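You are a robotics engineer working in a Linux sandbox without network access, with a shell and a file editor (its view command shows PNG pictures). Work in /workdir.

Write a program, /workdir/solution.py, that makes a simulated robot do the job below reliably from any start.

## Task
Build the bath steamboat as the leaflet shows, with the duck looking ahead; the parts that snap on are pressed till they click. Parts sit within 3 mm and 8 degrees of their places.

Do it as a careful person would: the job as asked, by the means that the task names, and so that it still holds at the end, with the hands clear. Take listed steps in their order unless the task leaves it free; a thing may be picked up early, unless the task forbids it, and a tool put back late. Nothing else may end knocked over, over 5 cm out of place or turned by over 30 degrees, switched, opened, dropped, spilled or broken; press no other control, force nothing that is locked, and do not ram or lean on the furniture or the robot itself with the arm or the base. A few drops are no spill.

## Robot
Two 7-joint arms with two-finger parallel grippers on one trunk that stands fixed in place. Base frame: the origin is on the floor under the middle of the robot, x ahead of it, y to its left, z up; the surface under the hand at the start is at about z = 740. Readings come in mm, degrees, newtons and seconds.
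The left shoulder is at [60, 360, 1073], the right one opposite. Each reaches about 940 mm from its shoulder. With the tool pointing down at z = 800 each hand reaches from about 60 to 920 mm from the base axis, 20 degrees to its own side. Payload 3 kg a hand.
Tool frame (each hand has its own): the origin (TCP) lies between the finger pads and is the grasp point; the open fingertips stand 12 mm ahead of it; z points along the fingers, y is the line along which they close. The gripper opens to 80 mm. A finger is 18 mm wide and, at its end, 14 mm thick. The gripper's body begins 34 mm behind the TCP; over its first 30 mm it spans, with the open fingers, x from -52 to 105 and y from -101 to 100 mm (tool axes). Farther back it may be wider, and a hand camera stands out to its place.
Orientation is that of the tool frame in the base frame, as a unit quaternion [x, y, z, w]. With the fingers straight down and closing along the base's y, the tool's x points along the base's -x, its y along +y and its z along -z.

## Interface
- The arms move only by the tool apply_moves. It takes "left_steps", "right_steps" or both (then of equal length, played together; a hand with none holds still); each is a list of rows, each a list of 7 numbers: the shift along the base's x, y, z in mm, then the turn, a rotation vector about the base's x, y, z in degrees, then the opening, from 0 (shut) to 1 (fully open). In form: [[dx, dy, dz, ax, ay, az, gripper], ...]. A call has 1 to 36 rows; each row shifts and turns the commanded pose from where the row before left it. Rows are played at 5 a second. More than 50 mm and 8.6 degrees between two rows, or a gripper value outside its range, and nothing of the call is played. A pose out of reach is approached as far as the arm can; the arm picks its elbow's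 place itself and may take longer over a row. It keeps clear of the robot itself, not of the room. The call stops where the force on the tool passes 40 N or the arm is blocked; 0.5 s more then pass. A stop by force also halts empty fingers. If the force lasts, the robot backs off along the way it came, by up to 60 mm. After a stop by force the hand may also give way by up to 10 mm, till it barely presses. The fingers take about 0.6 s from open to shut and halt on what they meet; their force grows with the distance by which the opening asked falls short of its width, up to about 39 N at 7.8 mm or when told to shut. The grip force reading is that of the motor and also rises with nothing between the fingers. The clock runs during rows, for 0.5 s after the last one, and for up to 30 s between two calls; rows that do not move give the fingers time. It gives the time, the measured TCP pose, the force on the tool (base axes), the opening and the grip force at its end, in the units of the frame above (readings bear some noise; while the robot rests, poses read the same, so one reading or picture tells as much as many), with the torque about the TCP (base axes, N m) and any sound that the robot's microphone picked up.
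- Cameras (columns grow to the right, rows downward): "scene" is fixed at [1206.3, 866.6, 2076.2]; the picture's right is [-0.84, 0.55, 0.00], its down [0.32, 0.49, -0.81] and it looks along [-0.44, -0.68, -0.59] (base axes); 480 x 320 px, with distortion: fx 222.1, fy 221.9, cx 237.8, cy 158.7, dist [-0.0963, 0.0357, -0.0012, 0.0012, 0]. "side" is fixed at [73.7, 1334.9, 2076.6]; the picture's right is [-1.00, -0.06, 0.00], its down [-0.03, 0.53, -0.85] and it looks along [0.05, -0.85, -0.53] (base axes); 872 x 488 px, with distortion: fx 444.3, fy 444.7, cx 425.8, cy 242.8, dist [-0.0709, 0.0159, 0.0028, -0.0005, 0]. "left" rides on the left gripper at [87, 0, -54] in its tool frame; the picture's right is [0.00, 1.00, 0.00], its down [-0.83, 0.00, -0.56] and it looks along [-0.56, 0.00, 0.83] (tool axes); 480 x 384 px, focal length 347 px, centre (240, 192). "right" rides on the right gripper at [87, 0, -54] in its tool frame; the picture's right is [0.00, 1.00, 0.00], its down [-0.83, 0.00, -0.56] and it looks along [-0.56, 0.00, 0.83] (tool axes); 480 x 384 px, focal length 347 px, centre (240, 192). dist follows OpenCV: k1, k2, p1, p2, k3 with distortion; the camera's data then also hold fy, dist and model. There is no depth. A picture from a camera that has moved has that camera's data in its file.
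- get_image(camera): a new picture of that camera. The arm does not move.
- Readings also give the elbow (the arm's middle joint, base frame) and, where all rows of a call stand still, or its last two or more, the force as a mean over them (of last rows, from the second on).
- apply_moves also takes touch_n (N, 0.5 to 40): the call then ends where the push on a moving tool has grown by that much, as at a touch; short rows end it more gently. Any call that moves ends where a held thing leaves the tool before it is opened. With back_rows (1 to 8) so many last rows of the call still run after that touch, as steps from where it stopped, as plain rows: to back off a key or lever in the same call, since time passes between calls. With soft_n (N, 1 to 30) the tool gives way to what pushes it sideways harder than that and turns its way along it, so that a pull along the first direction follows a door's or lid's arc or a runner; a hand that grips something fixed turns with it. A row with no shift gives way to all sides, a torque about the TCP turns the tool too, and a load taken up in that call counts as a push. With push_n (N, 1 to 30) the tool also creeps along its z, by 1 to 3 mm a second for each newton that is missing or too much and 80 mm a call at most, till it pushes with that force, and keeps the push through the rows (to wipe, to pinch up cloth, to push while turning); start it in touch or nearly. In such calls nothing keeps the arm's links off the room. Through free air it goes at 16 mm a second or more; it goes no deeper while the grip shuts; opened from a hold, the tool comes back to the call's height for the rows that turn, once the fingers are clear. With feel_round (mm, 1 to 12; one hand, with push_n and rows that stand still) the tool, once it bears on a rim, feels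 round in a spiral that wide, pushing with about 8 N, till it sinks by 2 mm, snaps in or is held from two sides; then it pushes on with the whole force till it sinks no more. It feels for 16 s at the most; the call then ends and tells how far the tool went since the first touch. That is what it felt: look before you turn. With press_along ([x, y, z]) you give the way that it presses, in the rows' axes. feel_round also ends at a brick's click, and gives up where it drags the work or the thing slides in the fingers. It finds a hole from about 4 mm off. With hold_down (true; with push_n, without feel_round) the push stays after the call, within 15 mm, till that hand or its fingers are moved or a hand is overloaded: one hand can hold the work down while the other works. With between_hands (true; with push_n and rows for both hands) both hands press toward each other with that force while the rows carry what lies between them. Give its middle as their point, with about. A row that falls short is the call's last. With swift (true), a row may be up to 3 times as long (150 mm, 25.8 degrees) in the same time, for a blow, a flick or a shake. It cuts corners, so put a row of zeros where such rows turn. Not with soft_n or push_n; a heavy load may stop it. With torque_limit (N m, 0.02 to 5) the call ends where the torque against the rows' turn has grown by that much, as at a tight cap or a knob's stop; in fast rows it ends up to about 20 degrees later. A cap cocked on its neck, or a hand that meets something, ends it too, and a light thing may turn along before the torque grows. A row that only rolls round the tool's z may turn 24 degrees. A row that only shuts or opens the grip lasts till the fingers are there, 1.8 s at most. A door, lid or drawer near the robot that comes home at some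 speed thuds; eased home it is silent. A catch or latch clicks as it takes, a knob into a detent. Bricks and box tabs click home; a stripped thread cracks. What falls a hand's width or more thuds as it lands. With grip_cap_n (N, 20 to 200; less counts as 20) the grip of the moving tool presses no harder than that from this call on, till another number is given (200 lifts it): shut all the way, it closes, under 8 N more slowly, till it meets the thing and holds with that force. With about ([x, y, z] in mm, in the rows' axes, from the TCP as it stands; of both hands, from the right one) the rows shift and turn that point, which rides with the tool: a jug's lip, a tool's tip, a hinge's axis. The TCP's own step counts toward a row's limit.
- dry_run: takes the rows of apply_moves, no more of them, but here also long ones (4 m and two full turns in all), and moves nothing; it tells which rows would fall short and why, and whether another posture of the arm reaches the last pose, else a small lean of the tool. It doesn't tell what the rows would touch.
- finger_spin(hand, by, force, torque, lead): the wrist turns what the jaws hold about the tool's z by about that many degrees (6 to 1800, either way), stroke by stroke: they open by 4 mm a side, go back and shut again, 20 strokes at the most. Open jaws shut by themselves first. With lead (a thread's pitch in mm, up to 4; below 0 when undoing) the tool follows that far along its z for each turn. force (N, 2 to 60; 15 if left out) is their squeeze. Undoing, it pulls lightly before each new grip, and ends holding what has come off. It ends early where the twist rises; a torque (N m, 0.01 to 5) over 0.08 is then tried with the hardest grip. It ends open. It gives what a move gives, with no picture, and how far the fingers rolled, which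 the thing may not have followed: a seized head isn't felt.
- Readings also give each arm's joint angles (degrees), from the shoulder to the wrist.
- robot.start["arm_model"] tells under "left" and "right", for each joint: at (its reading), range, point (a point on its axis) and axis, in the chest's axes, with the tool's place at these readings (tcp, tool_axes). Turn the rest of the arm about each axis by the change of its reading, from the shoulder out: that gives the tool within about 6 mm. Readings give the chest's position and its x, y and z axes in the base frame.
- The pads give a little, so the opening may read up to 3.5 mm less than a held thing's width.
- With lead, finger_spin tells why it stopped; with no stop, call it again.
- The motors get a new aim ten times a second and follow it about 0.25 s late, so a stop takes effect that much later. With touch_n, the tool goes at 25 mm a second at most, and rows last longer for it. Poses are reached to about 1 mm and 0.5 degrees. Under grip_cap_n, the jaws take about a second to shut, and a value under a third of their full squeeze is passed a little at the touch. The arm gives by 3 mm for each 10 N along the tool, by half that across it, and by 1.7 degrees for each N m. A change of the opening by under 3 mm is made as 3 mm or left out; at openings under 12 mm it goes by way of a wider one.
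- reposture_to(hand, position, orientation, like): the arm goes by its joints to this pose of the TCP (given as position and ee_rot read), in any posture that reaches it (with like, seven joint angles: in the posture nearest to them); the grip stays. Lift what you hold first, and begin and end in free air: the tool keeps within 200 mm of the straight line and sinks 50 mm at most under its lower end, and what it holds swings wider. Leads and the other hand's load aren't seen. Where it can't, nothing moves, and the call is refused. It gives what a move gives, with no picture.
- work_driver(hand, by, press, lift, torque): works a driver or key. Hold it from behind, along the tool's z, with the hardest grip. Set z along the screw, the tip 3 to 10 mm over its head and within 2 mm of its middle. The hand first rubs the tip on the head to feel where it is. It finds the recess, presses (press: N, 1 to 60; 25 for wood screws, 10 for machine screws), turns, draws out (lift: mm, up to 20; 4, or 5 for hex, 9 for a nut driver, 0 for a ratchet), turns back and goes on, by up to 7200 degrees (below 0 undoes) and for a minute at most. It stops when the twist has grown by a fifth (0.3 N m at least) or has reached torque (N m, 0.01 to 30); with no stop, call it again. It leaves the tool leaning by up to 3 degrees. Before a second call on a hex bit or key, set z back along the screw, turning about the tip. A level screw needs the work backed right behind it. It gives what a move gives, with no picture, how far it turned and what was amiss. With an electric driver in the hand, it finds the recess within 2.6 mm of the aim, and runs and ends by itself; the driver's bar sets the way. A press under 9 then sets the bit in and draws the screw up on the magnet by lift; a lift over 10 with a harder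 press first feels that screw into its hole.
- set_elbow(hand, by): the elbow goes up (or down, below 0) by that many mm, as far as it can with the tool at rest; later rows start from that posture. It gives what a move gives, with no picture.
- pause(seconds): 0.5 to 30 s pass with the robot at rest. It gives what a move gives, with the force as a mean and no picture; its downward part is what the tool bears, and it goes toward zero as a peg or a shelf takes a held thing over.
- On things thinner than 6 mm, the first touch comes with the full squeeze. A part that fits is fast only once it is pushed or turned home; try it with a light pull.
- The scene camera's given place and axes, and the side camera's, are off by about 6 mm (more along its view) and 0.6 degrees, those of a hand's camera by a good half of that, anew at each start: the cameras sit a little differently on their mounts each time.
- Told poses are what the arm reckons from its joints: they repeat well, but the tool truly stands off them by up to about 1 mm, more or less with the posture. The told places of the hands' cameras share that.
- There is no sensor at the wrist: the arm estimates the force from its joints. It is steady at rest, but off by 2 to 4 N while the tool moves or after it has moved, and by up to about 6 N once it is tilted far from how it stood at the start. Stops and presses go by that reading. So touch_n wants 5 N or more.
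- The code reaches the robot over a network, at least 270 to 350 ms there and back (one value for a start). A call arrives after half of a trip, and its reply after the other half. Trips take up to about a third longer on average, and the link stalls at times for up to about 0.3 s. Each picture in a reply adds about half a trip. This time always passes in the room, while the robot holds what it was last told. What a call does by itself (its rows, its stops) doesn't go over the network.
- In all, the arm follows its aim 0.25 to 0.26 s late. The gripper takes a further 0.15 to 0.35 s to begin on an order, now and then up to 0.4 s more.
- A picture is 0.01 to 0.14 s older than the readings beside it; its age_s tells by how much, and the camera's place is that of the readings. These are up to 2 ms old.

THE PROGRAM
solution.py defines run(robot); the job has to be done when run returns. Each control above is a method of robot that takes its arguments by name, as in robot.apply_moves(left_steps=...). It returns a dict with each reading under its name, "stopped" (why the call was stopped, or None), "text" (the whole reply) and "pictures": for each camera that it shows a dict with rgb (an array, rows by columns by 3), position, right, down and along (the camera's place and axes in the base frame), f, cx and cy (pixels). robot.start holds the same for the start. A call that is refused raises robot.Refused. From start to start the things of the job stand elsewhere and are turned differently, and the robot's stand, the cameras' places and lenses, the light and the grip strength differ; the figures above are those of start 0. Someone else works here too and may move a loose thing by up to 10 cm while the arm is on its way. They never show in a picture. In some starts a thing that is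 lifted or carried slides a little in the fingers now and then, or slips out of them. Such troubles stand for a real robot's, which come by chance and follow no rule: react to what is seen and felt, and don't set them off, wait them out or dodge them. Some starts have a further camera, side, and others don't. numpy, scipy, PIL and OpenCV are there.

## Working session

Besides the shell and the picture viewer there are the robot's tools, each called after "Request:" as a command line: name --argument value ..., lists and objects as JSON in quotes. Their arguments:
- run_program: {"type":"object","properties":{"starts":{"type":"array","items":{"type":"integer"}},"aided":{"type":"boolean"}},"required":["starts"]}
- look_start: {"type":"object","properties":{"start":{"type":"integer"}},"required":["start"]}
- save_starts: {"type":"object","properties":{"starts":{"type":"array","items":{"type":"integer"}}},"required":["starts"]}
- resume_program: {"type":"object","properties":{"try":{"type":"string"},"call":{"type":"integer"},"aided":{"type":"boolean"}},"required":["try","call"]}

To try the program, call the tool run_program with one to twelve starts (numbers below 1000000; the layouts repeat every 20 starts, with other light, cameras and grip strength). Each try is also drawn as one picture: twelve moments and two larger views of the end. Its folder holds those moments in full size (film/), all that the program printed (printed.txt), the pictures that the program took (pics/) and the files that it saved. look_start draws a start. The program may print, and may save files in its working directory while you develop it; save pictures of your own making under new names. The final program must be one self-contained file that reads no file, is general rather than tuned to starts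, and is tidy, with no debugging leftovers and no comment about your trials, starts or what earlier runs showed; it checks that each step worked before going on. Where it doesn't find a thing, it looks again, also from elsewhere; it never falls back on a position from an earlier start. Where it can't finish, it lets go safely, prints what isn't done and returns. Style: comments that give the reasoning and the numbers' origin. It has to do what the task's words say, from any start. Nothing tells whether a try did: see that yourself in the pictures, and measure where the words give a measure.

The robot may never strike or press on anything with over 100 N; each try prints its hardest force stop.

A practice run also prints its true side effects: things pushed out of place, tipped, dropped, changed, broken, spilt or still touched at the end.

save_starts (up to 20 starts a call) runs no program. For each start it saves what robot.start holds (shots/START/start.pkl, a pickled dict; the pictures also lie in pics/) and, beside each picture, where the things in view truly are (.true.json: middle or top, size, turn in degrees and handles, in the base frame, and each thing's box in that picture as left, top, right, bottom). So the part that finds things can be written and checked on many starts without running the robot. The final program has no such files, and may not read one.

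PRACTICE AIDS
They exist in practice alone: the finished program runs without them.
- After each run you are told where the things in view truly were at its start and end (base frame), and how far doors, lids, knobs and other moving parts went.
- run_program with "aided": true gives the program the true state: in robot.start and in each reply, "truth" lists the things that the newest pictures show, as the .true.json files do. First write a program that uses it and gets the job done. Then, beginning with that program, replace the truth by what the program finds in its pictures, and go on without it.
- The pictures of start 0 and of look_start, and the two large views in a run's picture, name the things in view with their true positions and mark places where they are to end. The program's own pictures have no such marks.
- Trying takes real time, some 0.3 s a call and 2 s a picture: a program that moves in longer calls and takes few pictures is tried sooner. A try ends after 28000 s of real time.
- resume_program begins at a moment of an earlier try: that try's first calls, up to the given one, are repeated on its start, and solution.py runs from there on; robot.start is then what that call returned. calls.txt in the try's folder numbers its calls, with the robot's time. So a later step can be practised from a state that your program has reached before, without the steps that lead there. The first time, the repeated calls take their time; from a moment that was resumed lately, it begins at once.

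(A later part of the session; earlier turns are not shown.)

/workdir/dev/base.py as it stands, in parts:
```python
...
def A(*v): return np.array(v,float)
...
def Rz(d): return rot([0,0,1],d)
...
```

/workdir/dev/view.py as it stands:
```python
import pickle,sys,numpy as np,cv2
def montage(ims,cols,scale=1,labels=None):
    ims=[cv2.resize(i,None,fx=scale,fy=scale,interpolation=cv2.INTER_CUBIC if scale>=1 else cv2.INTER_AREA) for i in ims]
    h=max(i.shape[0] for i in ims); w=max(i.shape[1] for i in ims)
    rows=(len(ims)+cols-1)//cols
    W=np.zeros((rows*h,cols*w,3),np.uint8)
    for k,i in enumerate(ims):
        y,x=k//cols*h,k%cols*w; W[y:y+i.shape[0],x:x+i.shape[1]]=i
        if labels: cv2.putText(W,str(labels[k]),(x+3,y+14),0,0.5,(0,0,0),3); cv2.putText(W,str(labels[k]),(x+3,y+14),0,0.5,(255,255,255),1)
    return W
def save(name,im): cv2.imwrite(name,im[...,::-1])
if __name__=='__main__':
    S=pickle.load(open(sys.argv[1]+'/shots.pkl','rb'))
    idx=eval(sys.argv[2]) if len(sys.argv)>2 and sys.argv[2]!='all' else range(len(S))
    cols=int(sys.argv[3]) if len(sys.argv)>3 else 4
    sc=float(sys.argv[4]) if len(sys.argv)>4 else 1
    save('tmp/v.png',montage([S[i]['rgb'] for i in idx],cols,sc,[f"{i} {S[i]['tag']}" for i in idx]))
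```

```bash
cd /workdir; grep -n -B1 -A2 STOP runs/005_start0/printed.txt | cut -c1-220; python3 dev/view.py runs/005_start0 "range(0,20)" 5 0.8
```

```text
64-go right [737.5  17.9 846.7] err [ 0.3 -0.5 -0.9] 0.26 [-0.7, 75.4, 61.2, 57.7, -61.6, 74.8, 59.4] F [-0.7, -0.2, 0.6] w 79.9
65:STOP stopped in row 8 (right hand): the force on the tool passed its limit at 54 N (the readings are from after the stop) (hand on the other arm); the commanded pose is now the measured one
66-go right [741.5   9.2 846.7] err [5.9 0.2 4.5] 24.69 [2.4, 77.7, 62.5, 49.6, -62.1, 80.4, 10.5] F [3.1, 1.0, 0.0] w 79.9
67:STOP stopped in row 4 (right hand): the force on the tool passed its limit at 41 N (the readings are from after the stop) (hand on the other arm); the commanded pose is now the measured one
68-go right [741.5   9.2 846.7] err [4.1 4.4 6.1] 5.85 [1.8, 77.3, 62.6, 50.9, -61.5, 79.3, -7.9] F [0.2, -1.1, 0.4] w 79.9
69-go right [747.   67.  846.7] err [ -0.6 -37.3   5.1] 47.46 [5.4, 77.7, 60.2, 47.1, -59.7, 78.5, 8.4] F [0.1, 0.2, -1.8] w 79.9
```

View /workdir/tmp/v.png

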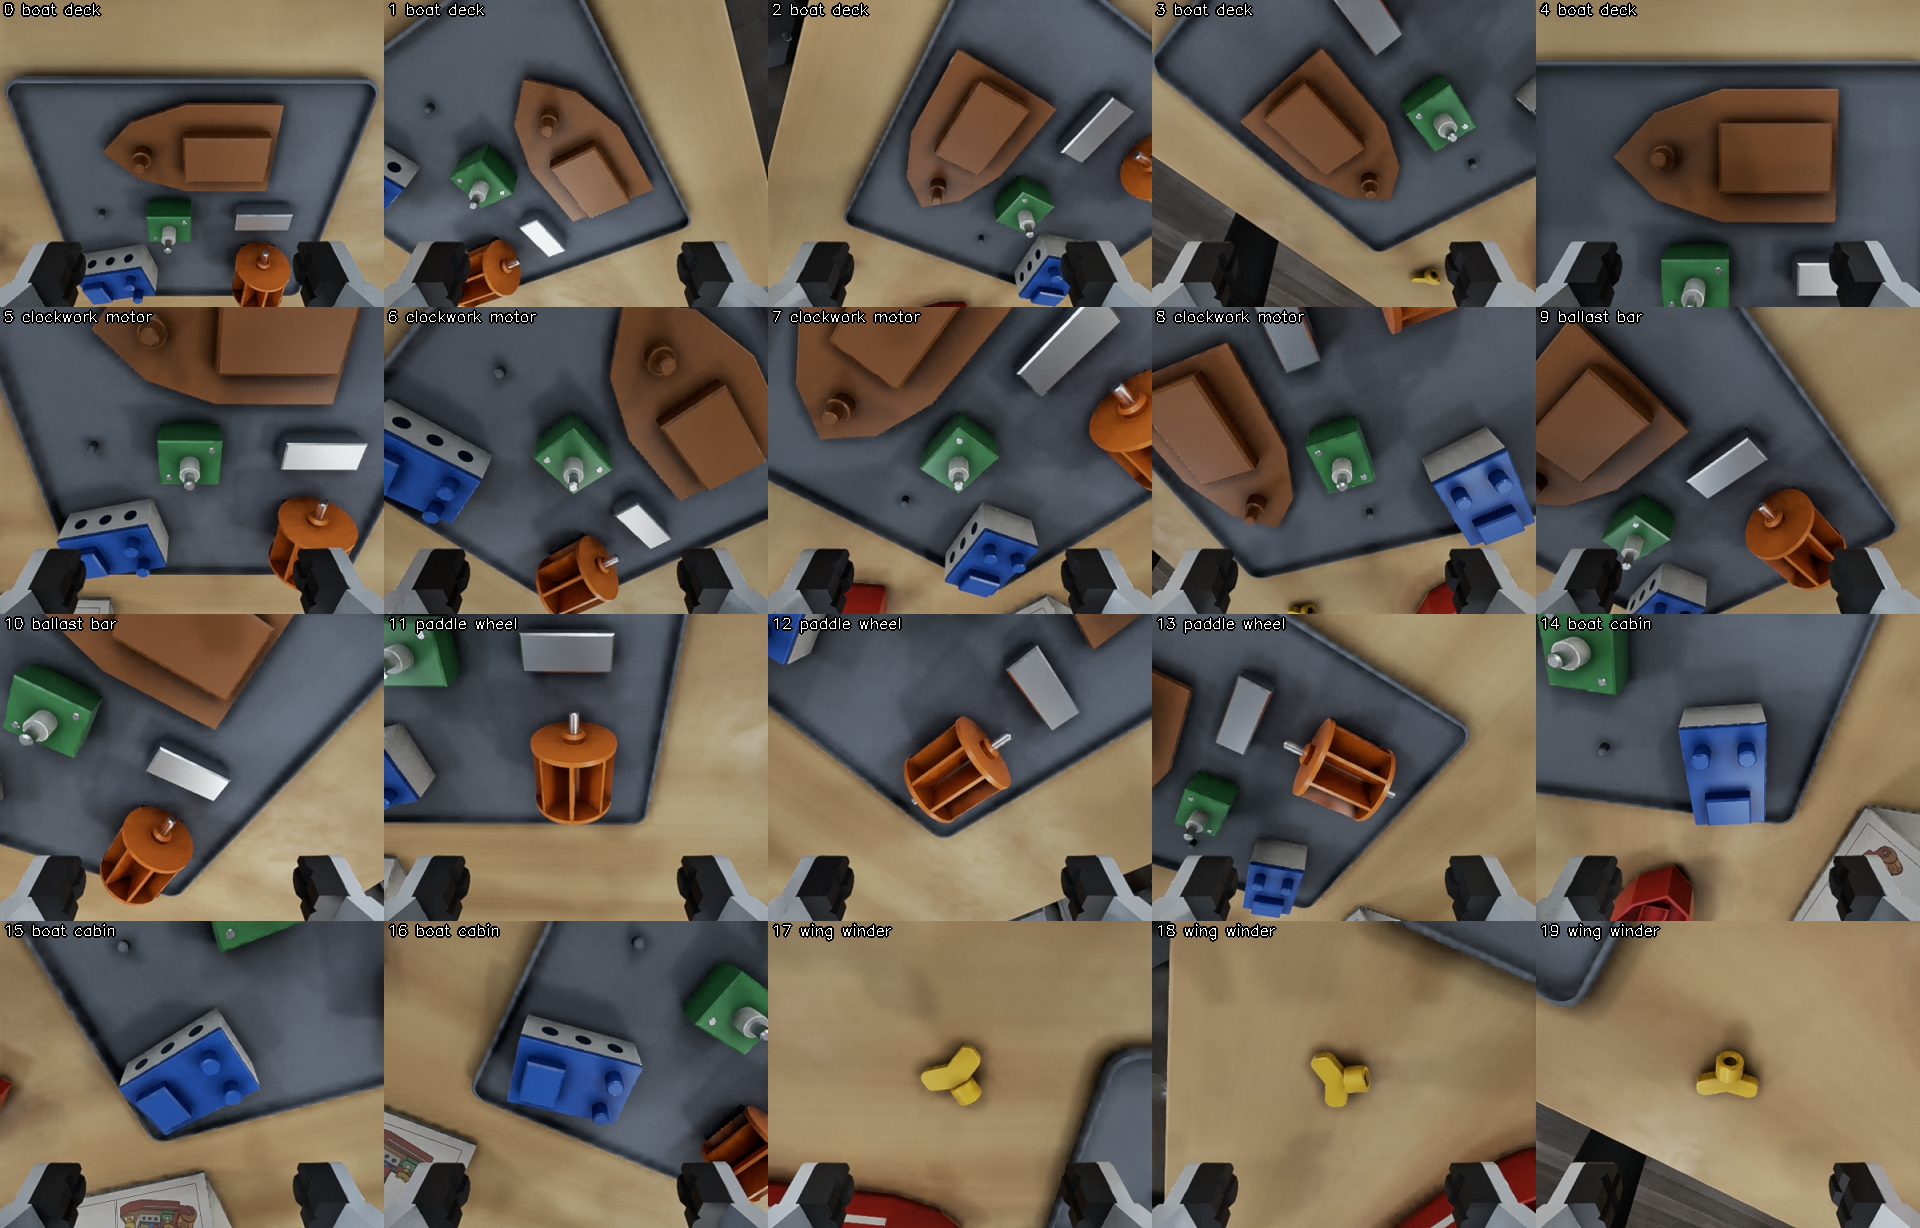

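```bash
cd /workdir; sed -n 40,48p runs/005_start0/printed.txt | cut -c1-200; python3 dev/view.py runs/005_start0 "[22,23,24,26,27,28,29,30,31,34,35,36,37,38,39,40,42,43,45,46,48,49,50,51,52]" 5 0.8
```

```text
go left [595.8  95.2 816.2] err [ 0.7  0.2 -0.6] 0.26 [0.9, 34.3, 25.2, 115.3, -24.4, 35.6, -97.8] F [0.5, 0.7, 0.0] w 79.9
go left [595.8  95.2 816.2] err [-0.4  0.2  0.2] 0.2 [0.8, 34.1, 25.3, 115.6, -24.3, 35.5, -97.8] F [1.5, 0.0, -0.7] w 79.9
go left [599.4  99.5 816.2] err [-0.5 -1.5  0.6] 22.62 [-40.0, 83.2, 80.1, 109.7, -86.8, 78.7, -208.7] F [1.7, 1.1, -0.6] w 79.9
go left [599.4  99.5 816.2] err [-0.2 -0.7  0.5] 22.62 [-40.1, 83.2, 80.1, 109.6, -86.7, 78.7, -208.8] F [0.7, 0.4, -0.3] w 79.9
go left [730.8  39.4 913. ] err [-131.6   59.3  -96.3] 162.62 [-40.1, 83.2, 80.1, 109.6, -86.7, 78.7, -208.8] F [0.8, 0.5, -0.6] w 79.9
go left [730.8  39.4 913. ] err [-131.6   59.3  -96.3] 162.62 [-40.1, 83.2, 80.1, 109.6, -86.7, 78.7, -208.8] F [0.8, 0.7, -0.2] w 79.9
go left [690.    5.2 913. ] err [-90.8  93.5 -96.3] 102.62 [-40.1, 83.2, 80.1, 109.6, -86.7, 78.7, -208.8] F [0.7, 0.2, -0.4] w 79.9
go left [690.    5.2 913. ] err [-90.8  93.5 -96.3] 102.62 [-40.1, 83.2, 80.1, 109.6, -86.7, 78.7, -208.8] F [0.8, 0.4, -0.2] w 79.9
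go left [ 450  450 1050] err [ 148.7 -350.1 -232.7] 82.62 [-40.9, 86.5, 82.2, 109.9, -89.3, 81.8, -208.7] F [0.8, 0.3, 0.2] w 79.9
```

View /workdir/tmp/v.png

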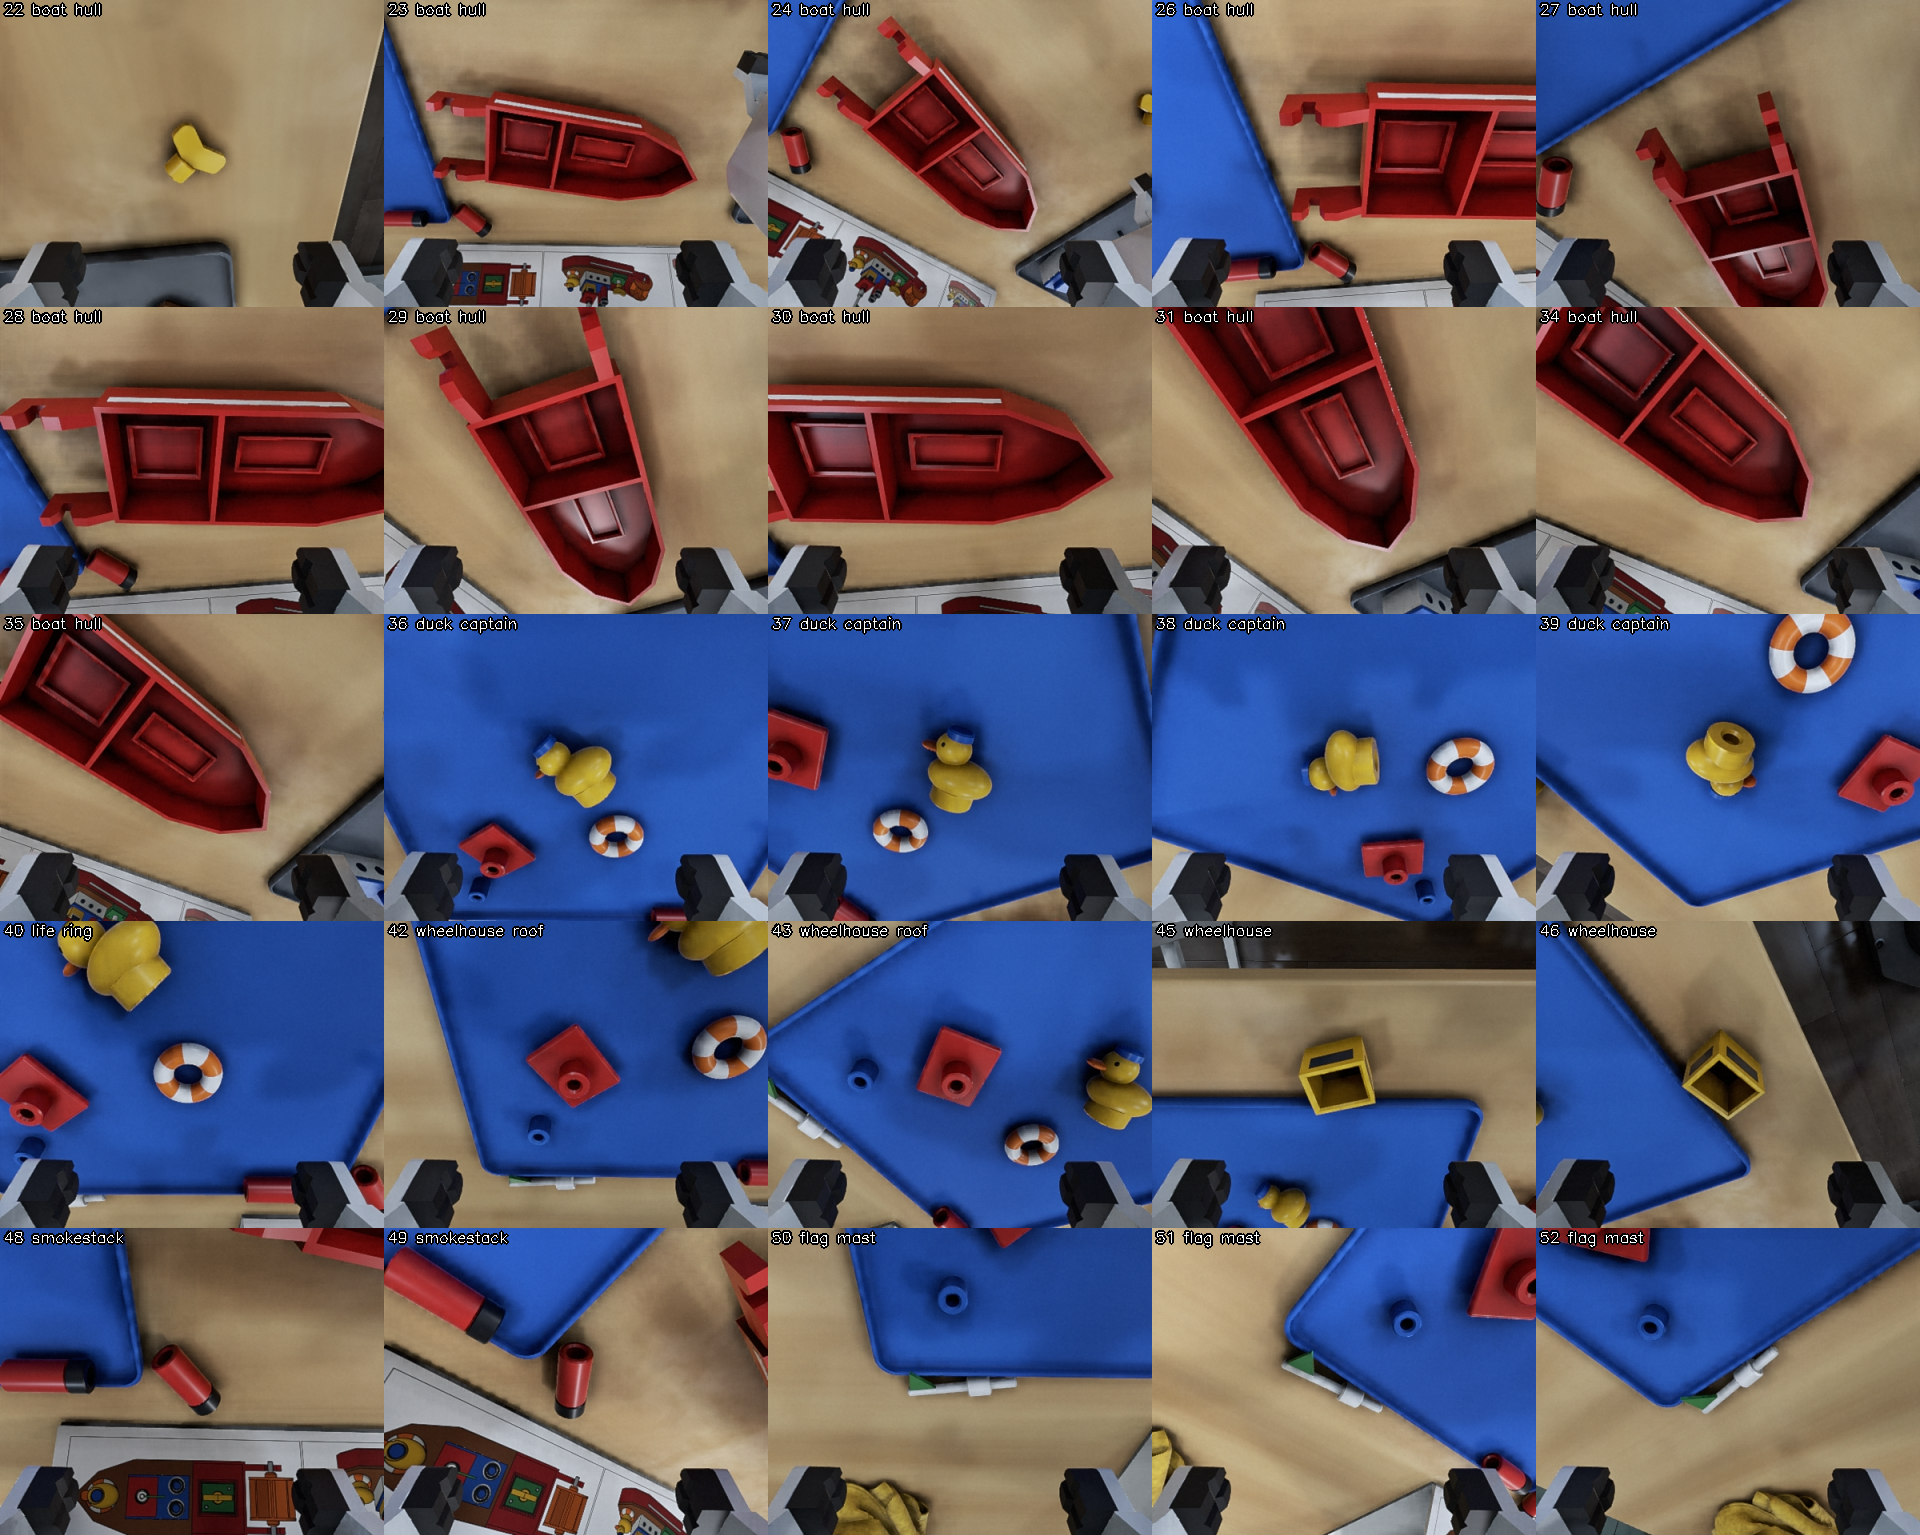

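```bash
cd /workdir
python3 - <<'E'
import pickle,numpy as np
from scipy.spatial.transform import Rotation as Rot
np.set_printoptions(precision=2,suppress=True,linewidth=200)
S=pickle.load(open(f'runs/005_start0/shots.pkl','rb'))
for i,s in enumerate(S):
    if i%2: continue
    p,R=s['pose']; C=np.array([s['right'],s['down'],s['along']]).T
    print(i,s['cam'][0],'tool',R.T@(s['position']-p),'base',s['position']-p-R@[86.7,0,-53.9],np.degrees(Rot.from_matrix(R.T@C).as_euler('zyx'))-[90,-34.2,0],p.round(),round(s['joints'][6]))
E
```

```text
0 l tool [ 87.69  -0.3  -54.48] base [-0.99 -0.3   0.57] [-0.07  0.1  -0.15] [606. 303. 879.] 6
2 l tool [ 87.28  -0.96 -55.06] base [-1.11  0.02  1.17] [-0.06  0.13 -0.12] [622. 328. 878.] -53
4 l tool [ 88.08  -1.01 -54.64] base [-0.81 -1.01  1.34] [ 0.03 -0.   -0.28] [674. 303. 827.] 3
6 l tool [ 87.15   0.71 -54.66] base [-0.84  0.11  0.76] [-0.13 -0.07 -0.13] [705. 278. 854.] 51
8 l tool [ 86.13  -0.83 -54.82] base [-0.98 -0.25  0.92] [-0.08  0.11  0.06] [713. 293. 854.] -94
10 l tool [ 87.61   0.36 -54.88] base [-0.98 -0.14  0.98] [-0.01  0.01 -0.11] [698. 363. 847.] 24
12 l tool [ 87.21   0.86 -54.44] base [-0.98  0.17  0.54] [-0.05 -0.12 -0.18] [771. 363. 865.] 43
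14 l tool [ 86.54  -0.85 -54.99] base [-0.81 -0.31  1.09] [-0.12  0.18 -0.03] [788. 236. 851.] -65
16 l tool [ 87.73   0.64 -54.77] base [-1.22  0.03  0.87] [ 0.04  0.02 -0.19] [783. 223. 852.] 37
18 l tool [ 86.84  -0.76 -54.66] base [-0.76 -0.13  0.76] [0.1  0.19 0.11] [599.  94. 816.] -35
20 l tool [ 86.96   0.78 -54.53] base [-0.81 -0.16  0.63] [ 0.02 -0.21 -0.08] [599.  99. 817.] -209
22 l tool [ 86.86   0.79 -54.53] base [-0.81 -0.06  0.63] [ 0.02 -0.21 -0.08] [599.  99. 817.] -209
24 r tool [ 85.96   0.14 -53.24] base [ 0.48  0.58 -0.66] [-0.02 -0.01 -0.11] [696. -51. 921.] -7
26 r tool [ 86.26   0.43 -52.9 ] base [ 0.52  0.35 -1.  ] [ 0.02  0.13 -0.06] [ 714. -100.  847.] 34
28 r tool [ 86.29   0.37 -52.86] base [ 0.46  0.3  -1.05] [ 0.13  0.07 -0.07] [726. -40. 847.] 37
30 r tool [ 86.33   0.83 -53.33] base [ 0.51  0.76 -0.57] [-0.02  0.1  -0.05] [738.  17. 846.] 59
32 r tool [ 85.98   0.09 -53.17] base [ 0.51  0.5  -0.74] [-0.08 -0.07 -0.25] [747.  29. 852.] 8
34 r tool [ 86.06   0.35 -53.54] base [ 0.32  0.63 -0.41] [-0.08 -0.05 -0.14] [749.  22. 867.] 4
36 r tool [ 86.3    0.65 -52.9 ] base [ 0.4   0.65 -1.  ] [ 0.03  0.09 -0.07] [ 682. -297.  826.] 39
38 r tool [ 86.57   0.42 -53.05] base [ 0.42  0.09 -0.85] [-0.04  0.16 -0.02] [ 681. -299.  826.] 94
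40 r tool [ 86.88   1.06 -53.07] base [-0.17  1.07 -0.83] [-0.03  0.07 -0.12] [ 743. -268.  819.] 12
42 r tool [ 85.88   0.33 -53.42] base [ 0.82  0.33 -0.48] [ 0.03  0.13 -0.12] [ 756. -349.  826.] 4
44 r tool [ 86.76   0.35 -53.13] base [ 0.27  0.23 -0.77] [-0.13  0.13 -0.12] [ 754. -352.  826.] 57
46 r tool [ 86.11  -0.24 -53.11] base [ 0.5   0.39 -0.79] [-0.06 -0.11 -0.2 ] [ 552. -252.  833.] -39
48 r tool [ 86.3    1.05 -52.84] base [ 0.58  1.06 -0.97] [ 0.02  0.1  -0.14] [ 829. -130.  826.] 23
50 r tool [ 86.29   0.41 -52.97] base [ 0.49  0.41 -0.89] [ 0.1   0.06 -0.13] [ 838. -368.  836.] 3
52 r tool [ 86.65   0.35 -53.13] base [ 0.31  0.19 -0.77] [-0.01  0.21 -0.07] [ 842. -357.  836.] 43
```

```bash
cd /workdir; cat > dev/ba.py <<'E'
import pickle,numpy as np,cv2,sys
from scipy.spatial.transform import Rotation as Rot
from scipy.optimize import least_squares
np.set_printoptions(precision=2,suppress=True,linewidth=200)
S=pickle.load(open(sys.argv[1]+'/shots.pkl','rb'))
CAM_P=np.array([86.7,0,-53.9]); CAM_R=np.array([[0,1,0],[-.8271,0,-.5621],[-.5621,0,.8271]]).T
sift=cv2.SIFT_create(contrastThreshold=0.008)
def base(s,mode):
    if mode=='cam': return s['position'],Rot.from_matrix(np.array([s['right'],s['down'],s['along']]).T).as_matrix()
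    p,R=s['pose']; return p+R@CAM_P,R@Rot.from_matrix(CAM_R).as_matrix()
for cam in('left','right'):
    V=[s for s in S if s['cam']==cam]
    F=[]
    for s in V:
        m=np.full((384,480),255,np.uint8); m[290:,:125]=0; m[290:,355:]=0
        k,d=sift.detectAndCompute(cv2.cvtColor(s['rgb'],cv2.COLOR_RGB2GRAY),m); F.append((np.array([q.pt for q in k])-0.25,d))
    I,J,U,W=[],[],[],[]
    for i in range(len(V)):
        for j in range(i):
            if np.linalg.norm(V[i]['position']-V[j]['position'])<20 or F[i][1] is None or F[j][1] is None or len(F[j][1])<2: continue
            for a,b in cv2.BFMatcher().knnMatch(F[i][1],F[j][1],k=2):
                if a.distance<0.7*b.distance: I.append(i);J.append(j);U.append(F[i][0][a.queryIdx]);W.append(F[j][0][a.trainIdx])
    I,J,U,W=map(np.array,(I,J,U,W))
    for mode in('cam','tcp'):
        B=[base(s,mode) for s in V]; P=np.array([b[0] for b in B]); R=np.array([b[1] for b in B])
        def res(x,full=False):
            p=P+R@x[:3]; r=R@Rot.from_rotvec(np.radians(x[3:6])).as_matrix()
            def ray(ix,u):
                d=np.einsum('nij,nj->ni',r[ix],np.c_[(u-[239.5,191.5])/(347.2+x[6]),np.ones(len(u))]); return d/np.linalg.norm(d,axis=1)[:,None]
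            a,b=ray(I,U),ray(J,W); n=np.cross(a,b); nn=np.linalg.norm(n,axis=1); t=p[J]-p[I]
            e=(t*n).sum(1)/nn
            if full: s=(np.cross(t,b)*n).sum(1)/nn**2; return e,p[I]+a*s[:,None],nn
            return e
        x=np.zeros(7); e,X,nn=res(x,True); ok=(abs(e)<12)&(X[:,2]>725)&(X[:,2]<900)&(nn>0.15)
        for sc in(3,1,.4):
            x=least_squares(lambda x:np.r_[res(x)[ok],x[6]*FW] if (FW:=30) else 0,x,loss='cauchy',f_scale=sc).x
        e,X,nn=res(x,True); g=ok&(abs(e)<1.2)
        h,ed=np.histogram(X[g,2],np.arange(734,750,.5))
        print(cam,mode,x,'n',ok.sum(),g.sum(),'med',np.median(abs(e[ok])).round(3),'zpeak',ed[np.argsort(-h)[:4]]+.25)
E
python3 dev/ba.py runs/005_start0
```

```text
left cam [ 0.54 -1.34 -2.7   0.08  0.21  0.03 -0.  ] n 677 365 med 0.936 zpeak [746.75 747.25 746.25 745.25]
left tcp [ 0.35 -0.18 -3.52  0.16  0.29  0.02 -0.  ] n 677 373 med 0.984 zpeak [747.25 747.75 746.75 748.75]
right cam [ 2.25  1.05 -1.77 -0.26  0.01 -0.42 -0.  ] n 1047 669 med 0.559 zpeak [747.25 749.25 744.25 745.25]
right tcp [ 2.11  1.6  -1.9  -0.21 -0.05 -0.28 -0.  ] n 1045 627 med 0.816 zpeak [747.75 748.25 745.25 745.75]
```

```bash
cd /workdir; cat > dev/crop.py <<'E'
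import pickle,sys,numpy as np,cv2
sys.path.insert(0,'dev')
from view import montage,save
S=pickle.load(open(sys.argv[1]+'/shots.pkl','rb'))
ims=[];lab=[]
out=int(sys.argv[4]) if len(sys.argv)>4 else 480
for i,u,v,r in eval(sys.argv[2]):
    k=out/(2*r); M=np.array([[k,0,-(u-r)*k],[0,k,-(v-r)*k]])
    im=cv2.warpAffine(S[i]['rgb'],M,(out,out),flags=cv2.INTER_CUBIC)
    im=(255*(im/255.)**0.75).astype(np.uint8)
    ims.append(im);lab.append(f'{i} {u-r},{v-r} x{k:.1f}')
save('tmp/v.png',montage(ims,int(sys.argv[3]),1,lab))
E
python3 dev/crop.py runs/005_start0 "[(28,70,150,70),(26,215,195,90),(5,238,190,55),(14,30,50,55),(13,240,195,80),(11,238,190,80),(1,205,152,30),(15,238,190,95),(37,238,195,60),(38,238,190,60),(17,232,195,48),(19,240,192,48)]" 4
```

```text
(no output)
```

View /workdir/tmp/v.png

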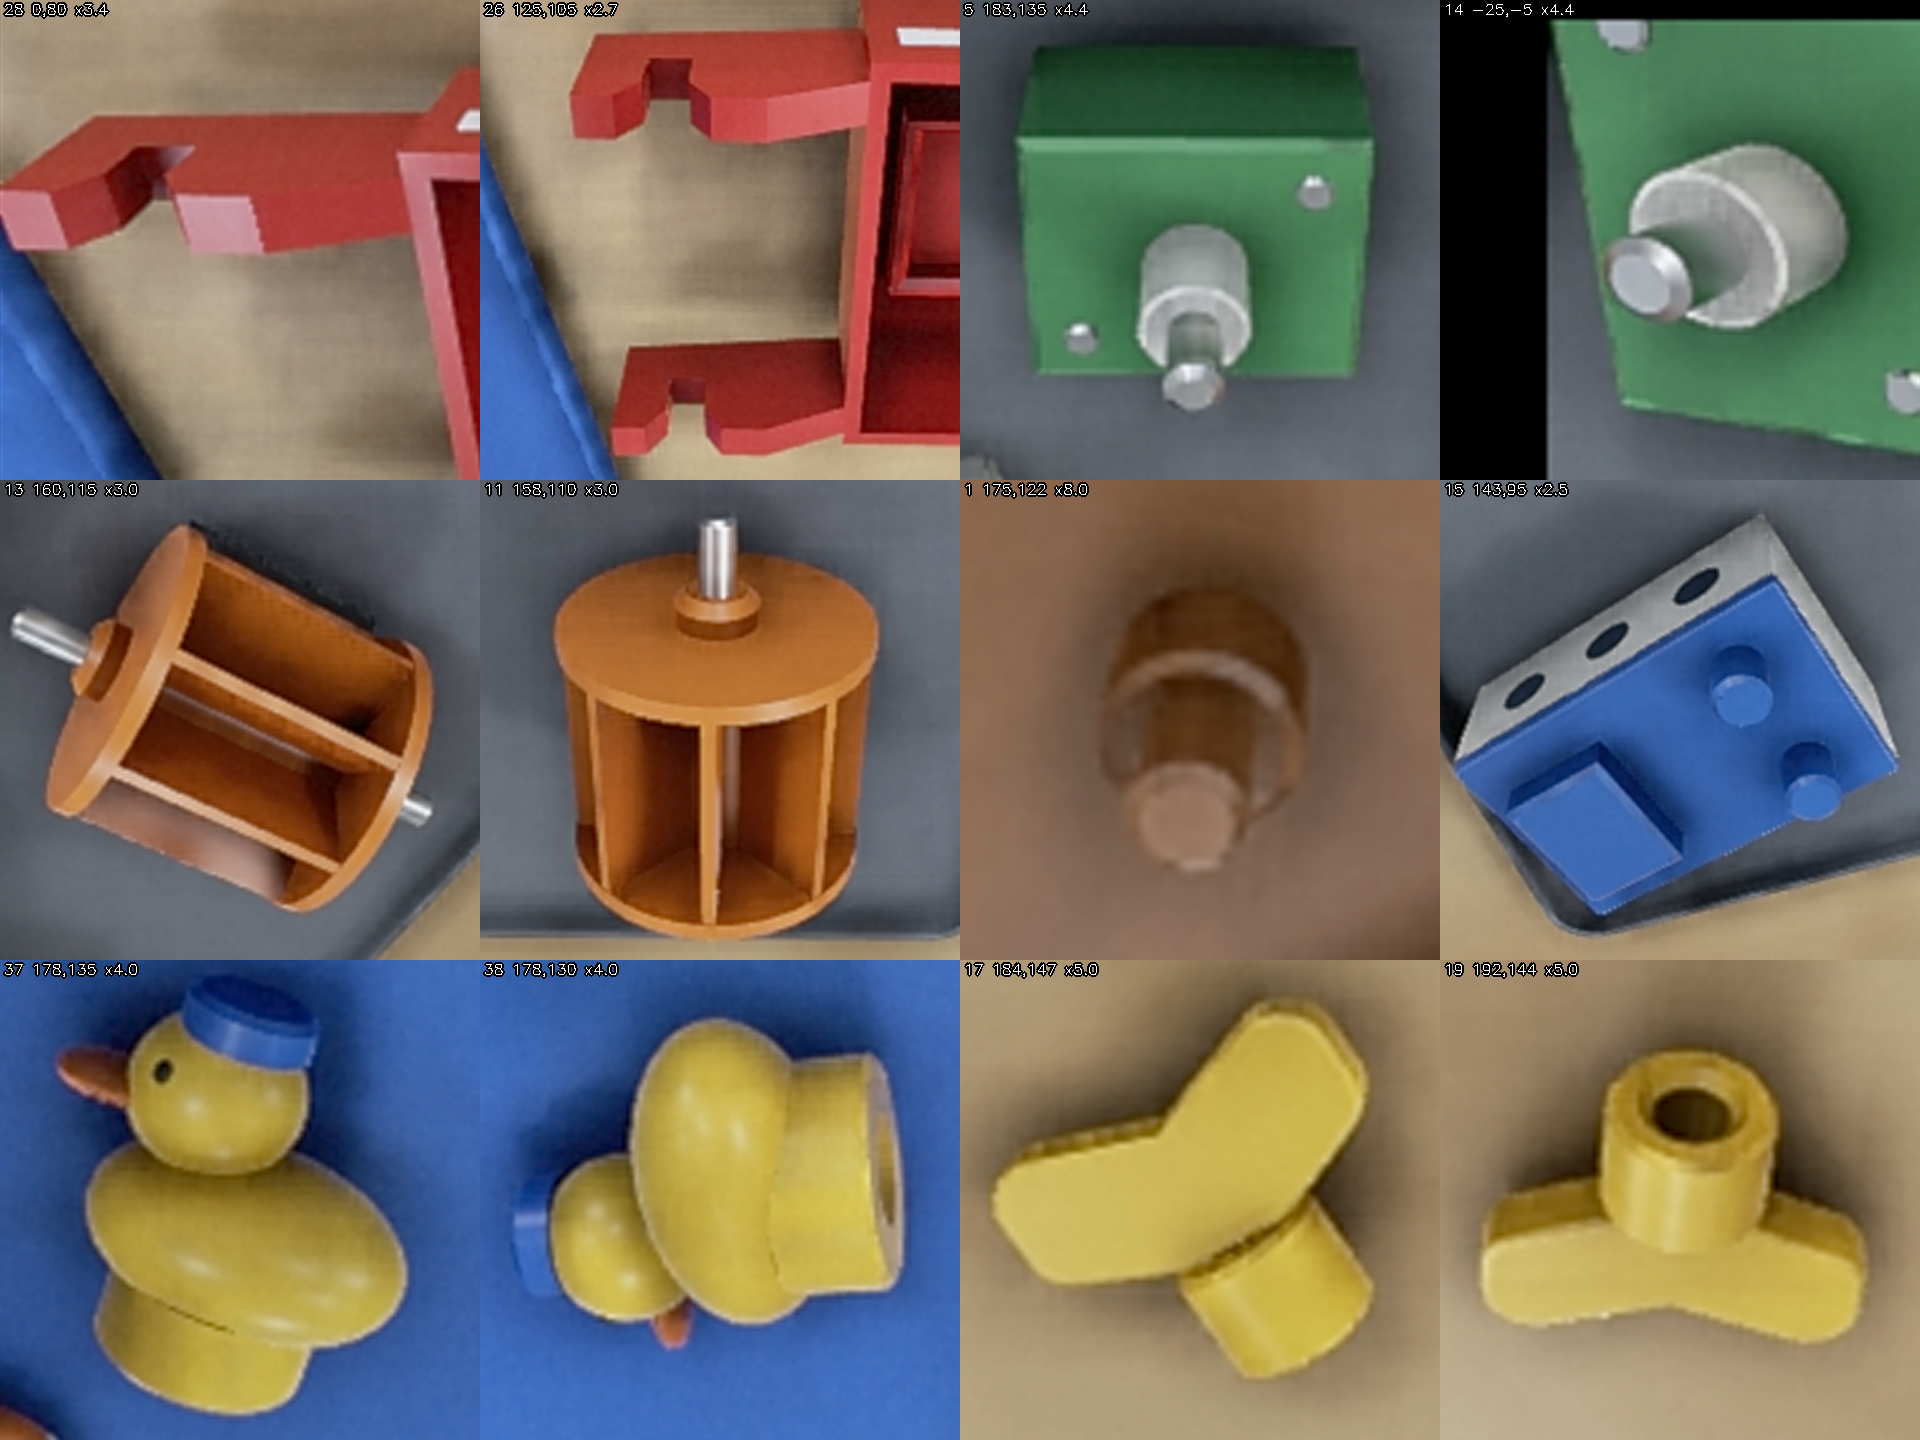

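```bash
cd /workdir; cat > dev/ortho.py <<'E'
import pickle,sys,numpy as np,cv2
sys.path.insert(0,'dev')
from view import montage,save
from base import *
CAL={'right':[2.25,1.05,-1.77,-0.26,0.01,-0.42],'left':[0.54,-1.34,-2.7,0.08,0.21,0.03]}
def cam(s):
    x=np.array(CAL[s['cam']]); R=Rot.from_matrix(np.array([s['right'],s['down'],s['along']]).T).as_matrix()
    return s['position']+R@x[:3],R@Rot.from_rotvec(np.radians(x[3:6])).as_matrix()
def ortho(s,o,ex,ey,xr,yr,k,g=10):
    p,R=cam(s)
    X,Y=np.meshgrid(np.arange(xr[0],xr[1],1/k),np.arange(yr[1],yr[0],-1/k))
    P=(np.asarray(o)+X[...,None]*ex+Y[...,None]*ey-p)@R
    im=cv2.remap(s['rgb'],(P[...,0]/P[...,2]*347.2+239.5).astype('f'),(P[...,1]/P[...,2]*347.2+191.5).astype('f'),cv2.INTER_CUBIC)
    im=(255*(im/255.)**0.7).astype(np.uint8); ov=im.copy()
    for x in range(int(np.ceil(xr[0]/g))*g,int(xr[1]),g):
        u=int((x-xr[0])*k); cv2.line(ov,(u,0),(u,9999),(0,255,255),1); cv2.putText(im,str(x),(u+1,im.shape[0]-3),0,.35,(255,255,255))
    for y in range(int(np.ceil(yr[0]/g))*g,int(yr[1]),g):
        v=int((yr[1]-y)*k); cv2.line(ov,(0,v),(9999,v),(0,255,255),1); cv2.putText(im,str(y),(1,v-1),0,.35,(255,255,255))
    return cv2.addWeighted(im,.72,ov,.28,0)
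def pack(ims,W=1900):
    rows=[[]]
    for i in ims:
        if sum(j.shape[1] for j in rows[-1])+i.shape[1]>W: rows.append([])
        rows[-1].append(i)
    H=sum(max(j.shape[0] for j in r) for r in rows); out=np.zeros((H,W,3),np.uint8); y=0
    for r in rows:
        x=0
        for j in r: out[y:y+j.shape[0],x:x+j.shape[1]]=j; x+=j.shape[1]
        y+=max(j.shape[0] for j in r)
    return out
if __name__=='__main__':
    S=pickle.load(open('runs/005_start0/shots.pkl','rb'))
    def top(i,c,yaw,z,xr,yr,k=5): R=Rz(yaw); return ortho(S[i],[c[0],c[1],z],R[:,0],R[:,1],xr,yr,k)
    def side(i,c,yaw,y,z0,xr,yr,k=5): R=Rz(yaw); return ortho(S[i],A(c[0],c[1],z0)+R[:,1]*y,R[:,0],R[:,2],xr,yr,k)
    H=(740,-13)
    ims=[top(30,H,79,780,(-75,125),(-45,45),4.5),top(28,H,79,750,(-75,75),(-30,30),4.5),
      side(26,H,79,37,740,(-125,-55),(0,55)),side(23,H,79,40,740,(-80,80),(-5,45),4),top(26,H,79,788,(-125,-55),(-45,45),4),
      top(4,(637,302),-90,753,(-70,70),(-45,45),4),top(4,(637,302),-90,763,(-70,70),(-45,45),4),
      top(16,(790,227),-76,775,(-40,40),(-28,28)),side(16,(790,227),-76,-23,744,(-40,40),(-5,45)),top(5,(710,285),-90,768,(-25,25),(-20,20)),
      top(43,(752,-348),127,755,(-25,25),(-25,25)),top(45,(554,-249),16,768,(-25,25),(-25,25)),top(51,(854,-368),104,746,(-45,45),(-25,25)),top(17,(598,97),-55,748,(-25,25),(-25,25),6),top(37,(679,-297),-46,757,(-30,30),(-30,30),6),top(49,(846,-130),-148,749,(-20,20),(-30,30))]
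    save('tmp/v.png',pack(ims))
E
python3 dev/ortho.py
```

```text
(no output)
```

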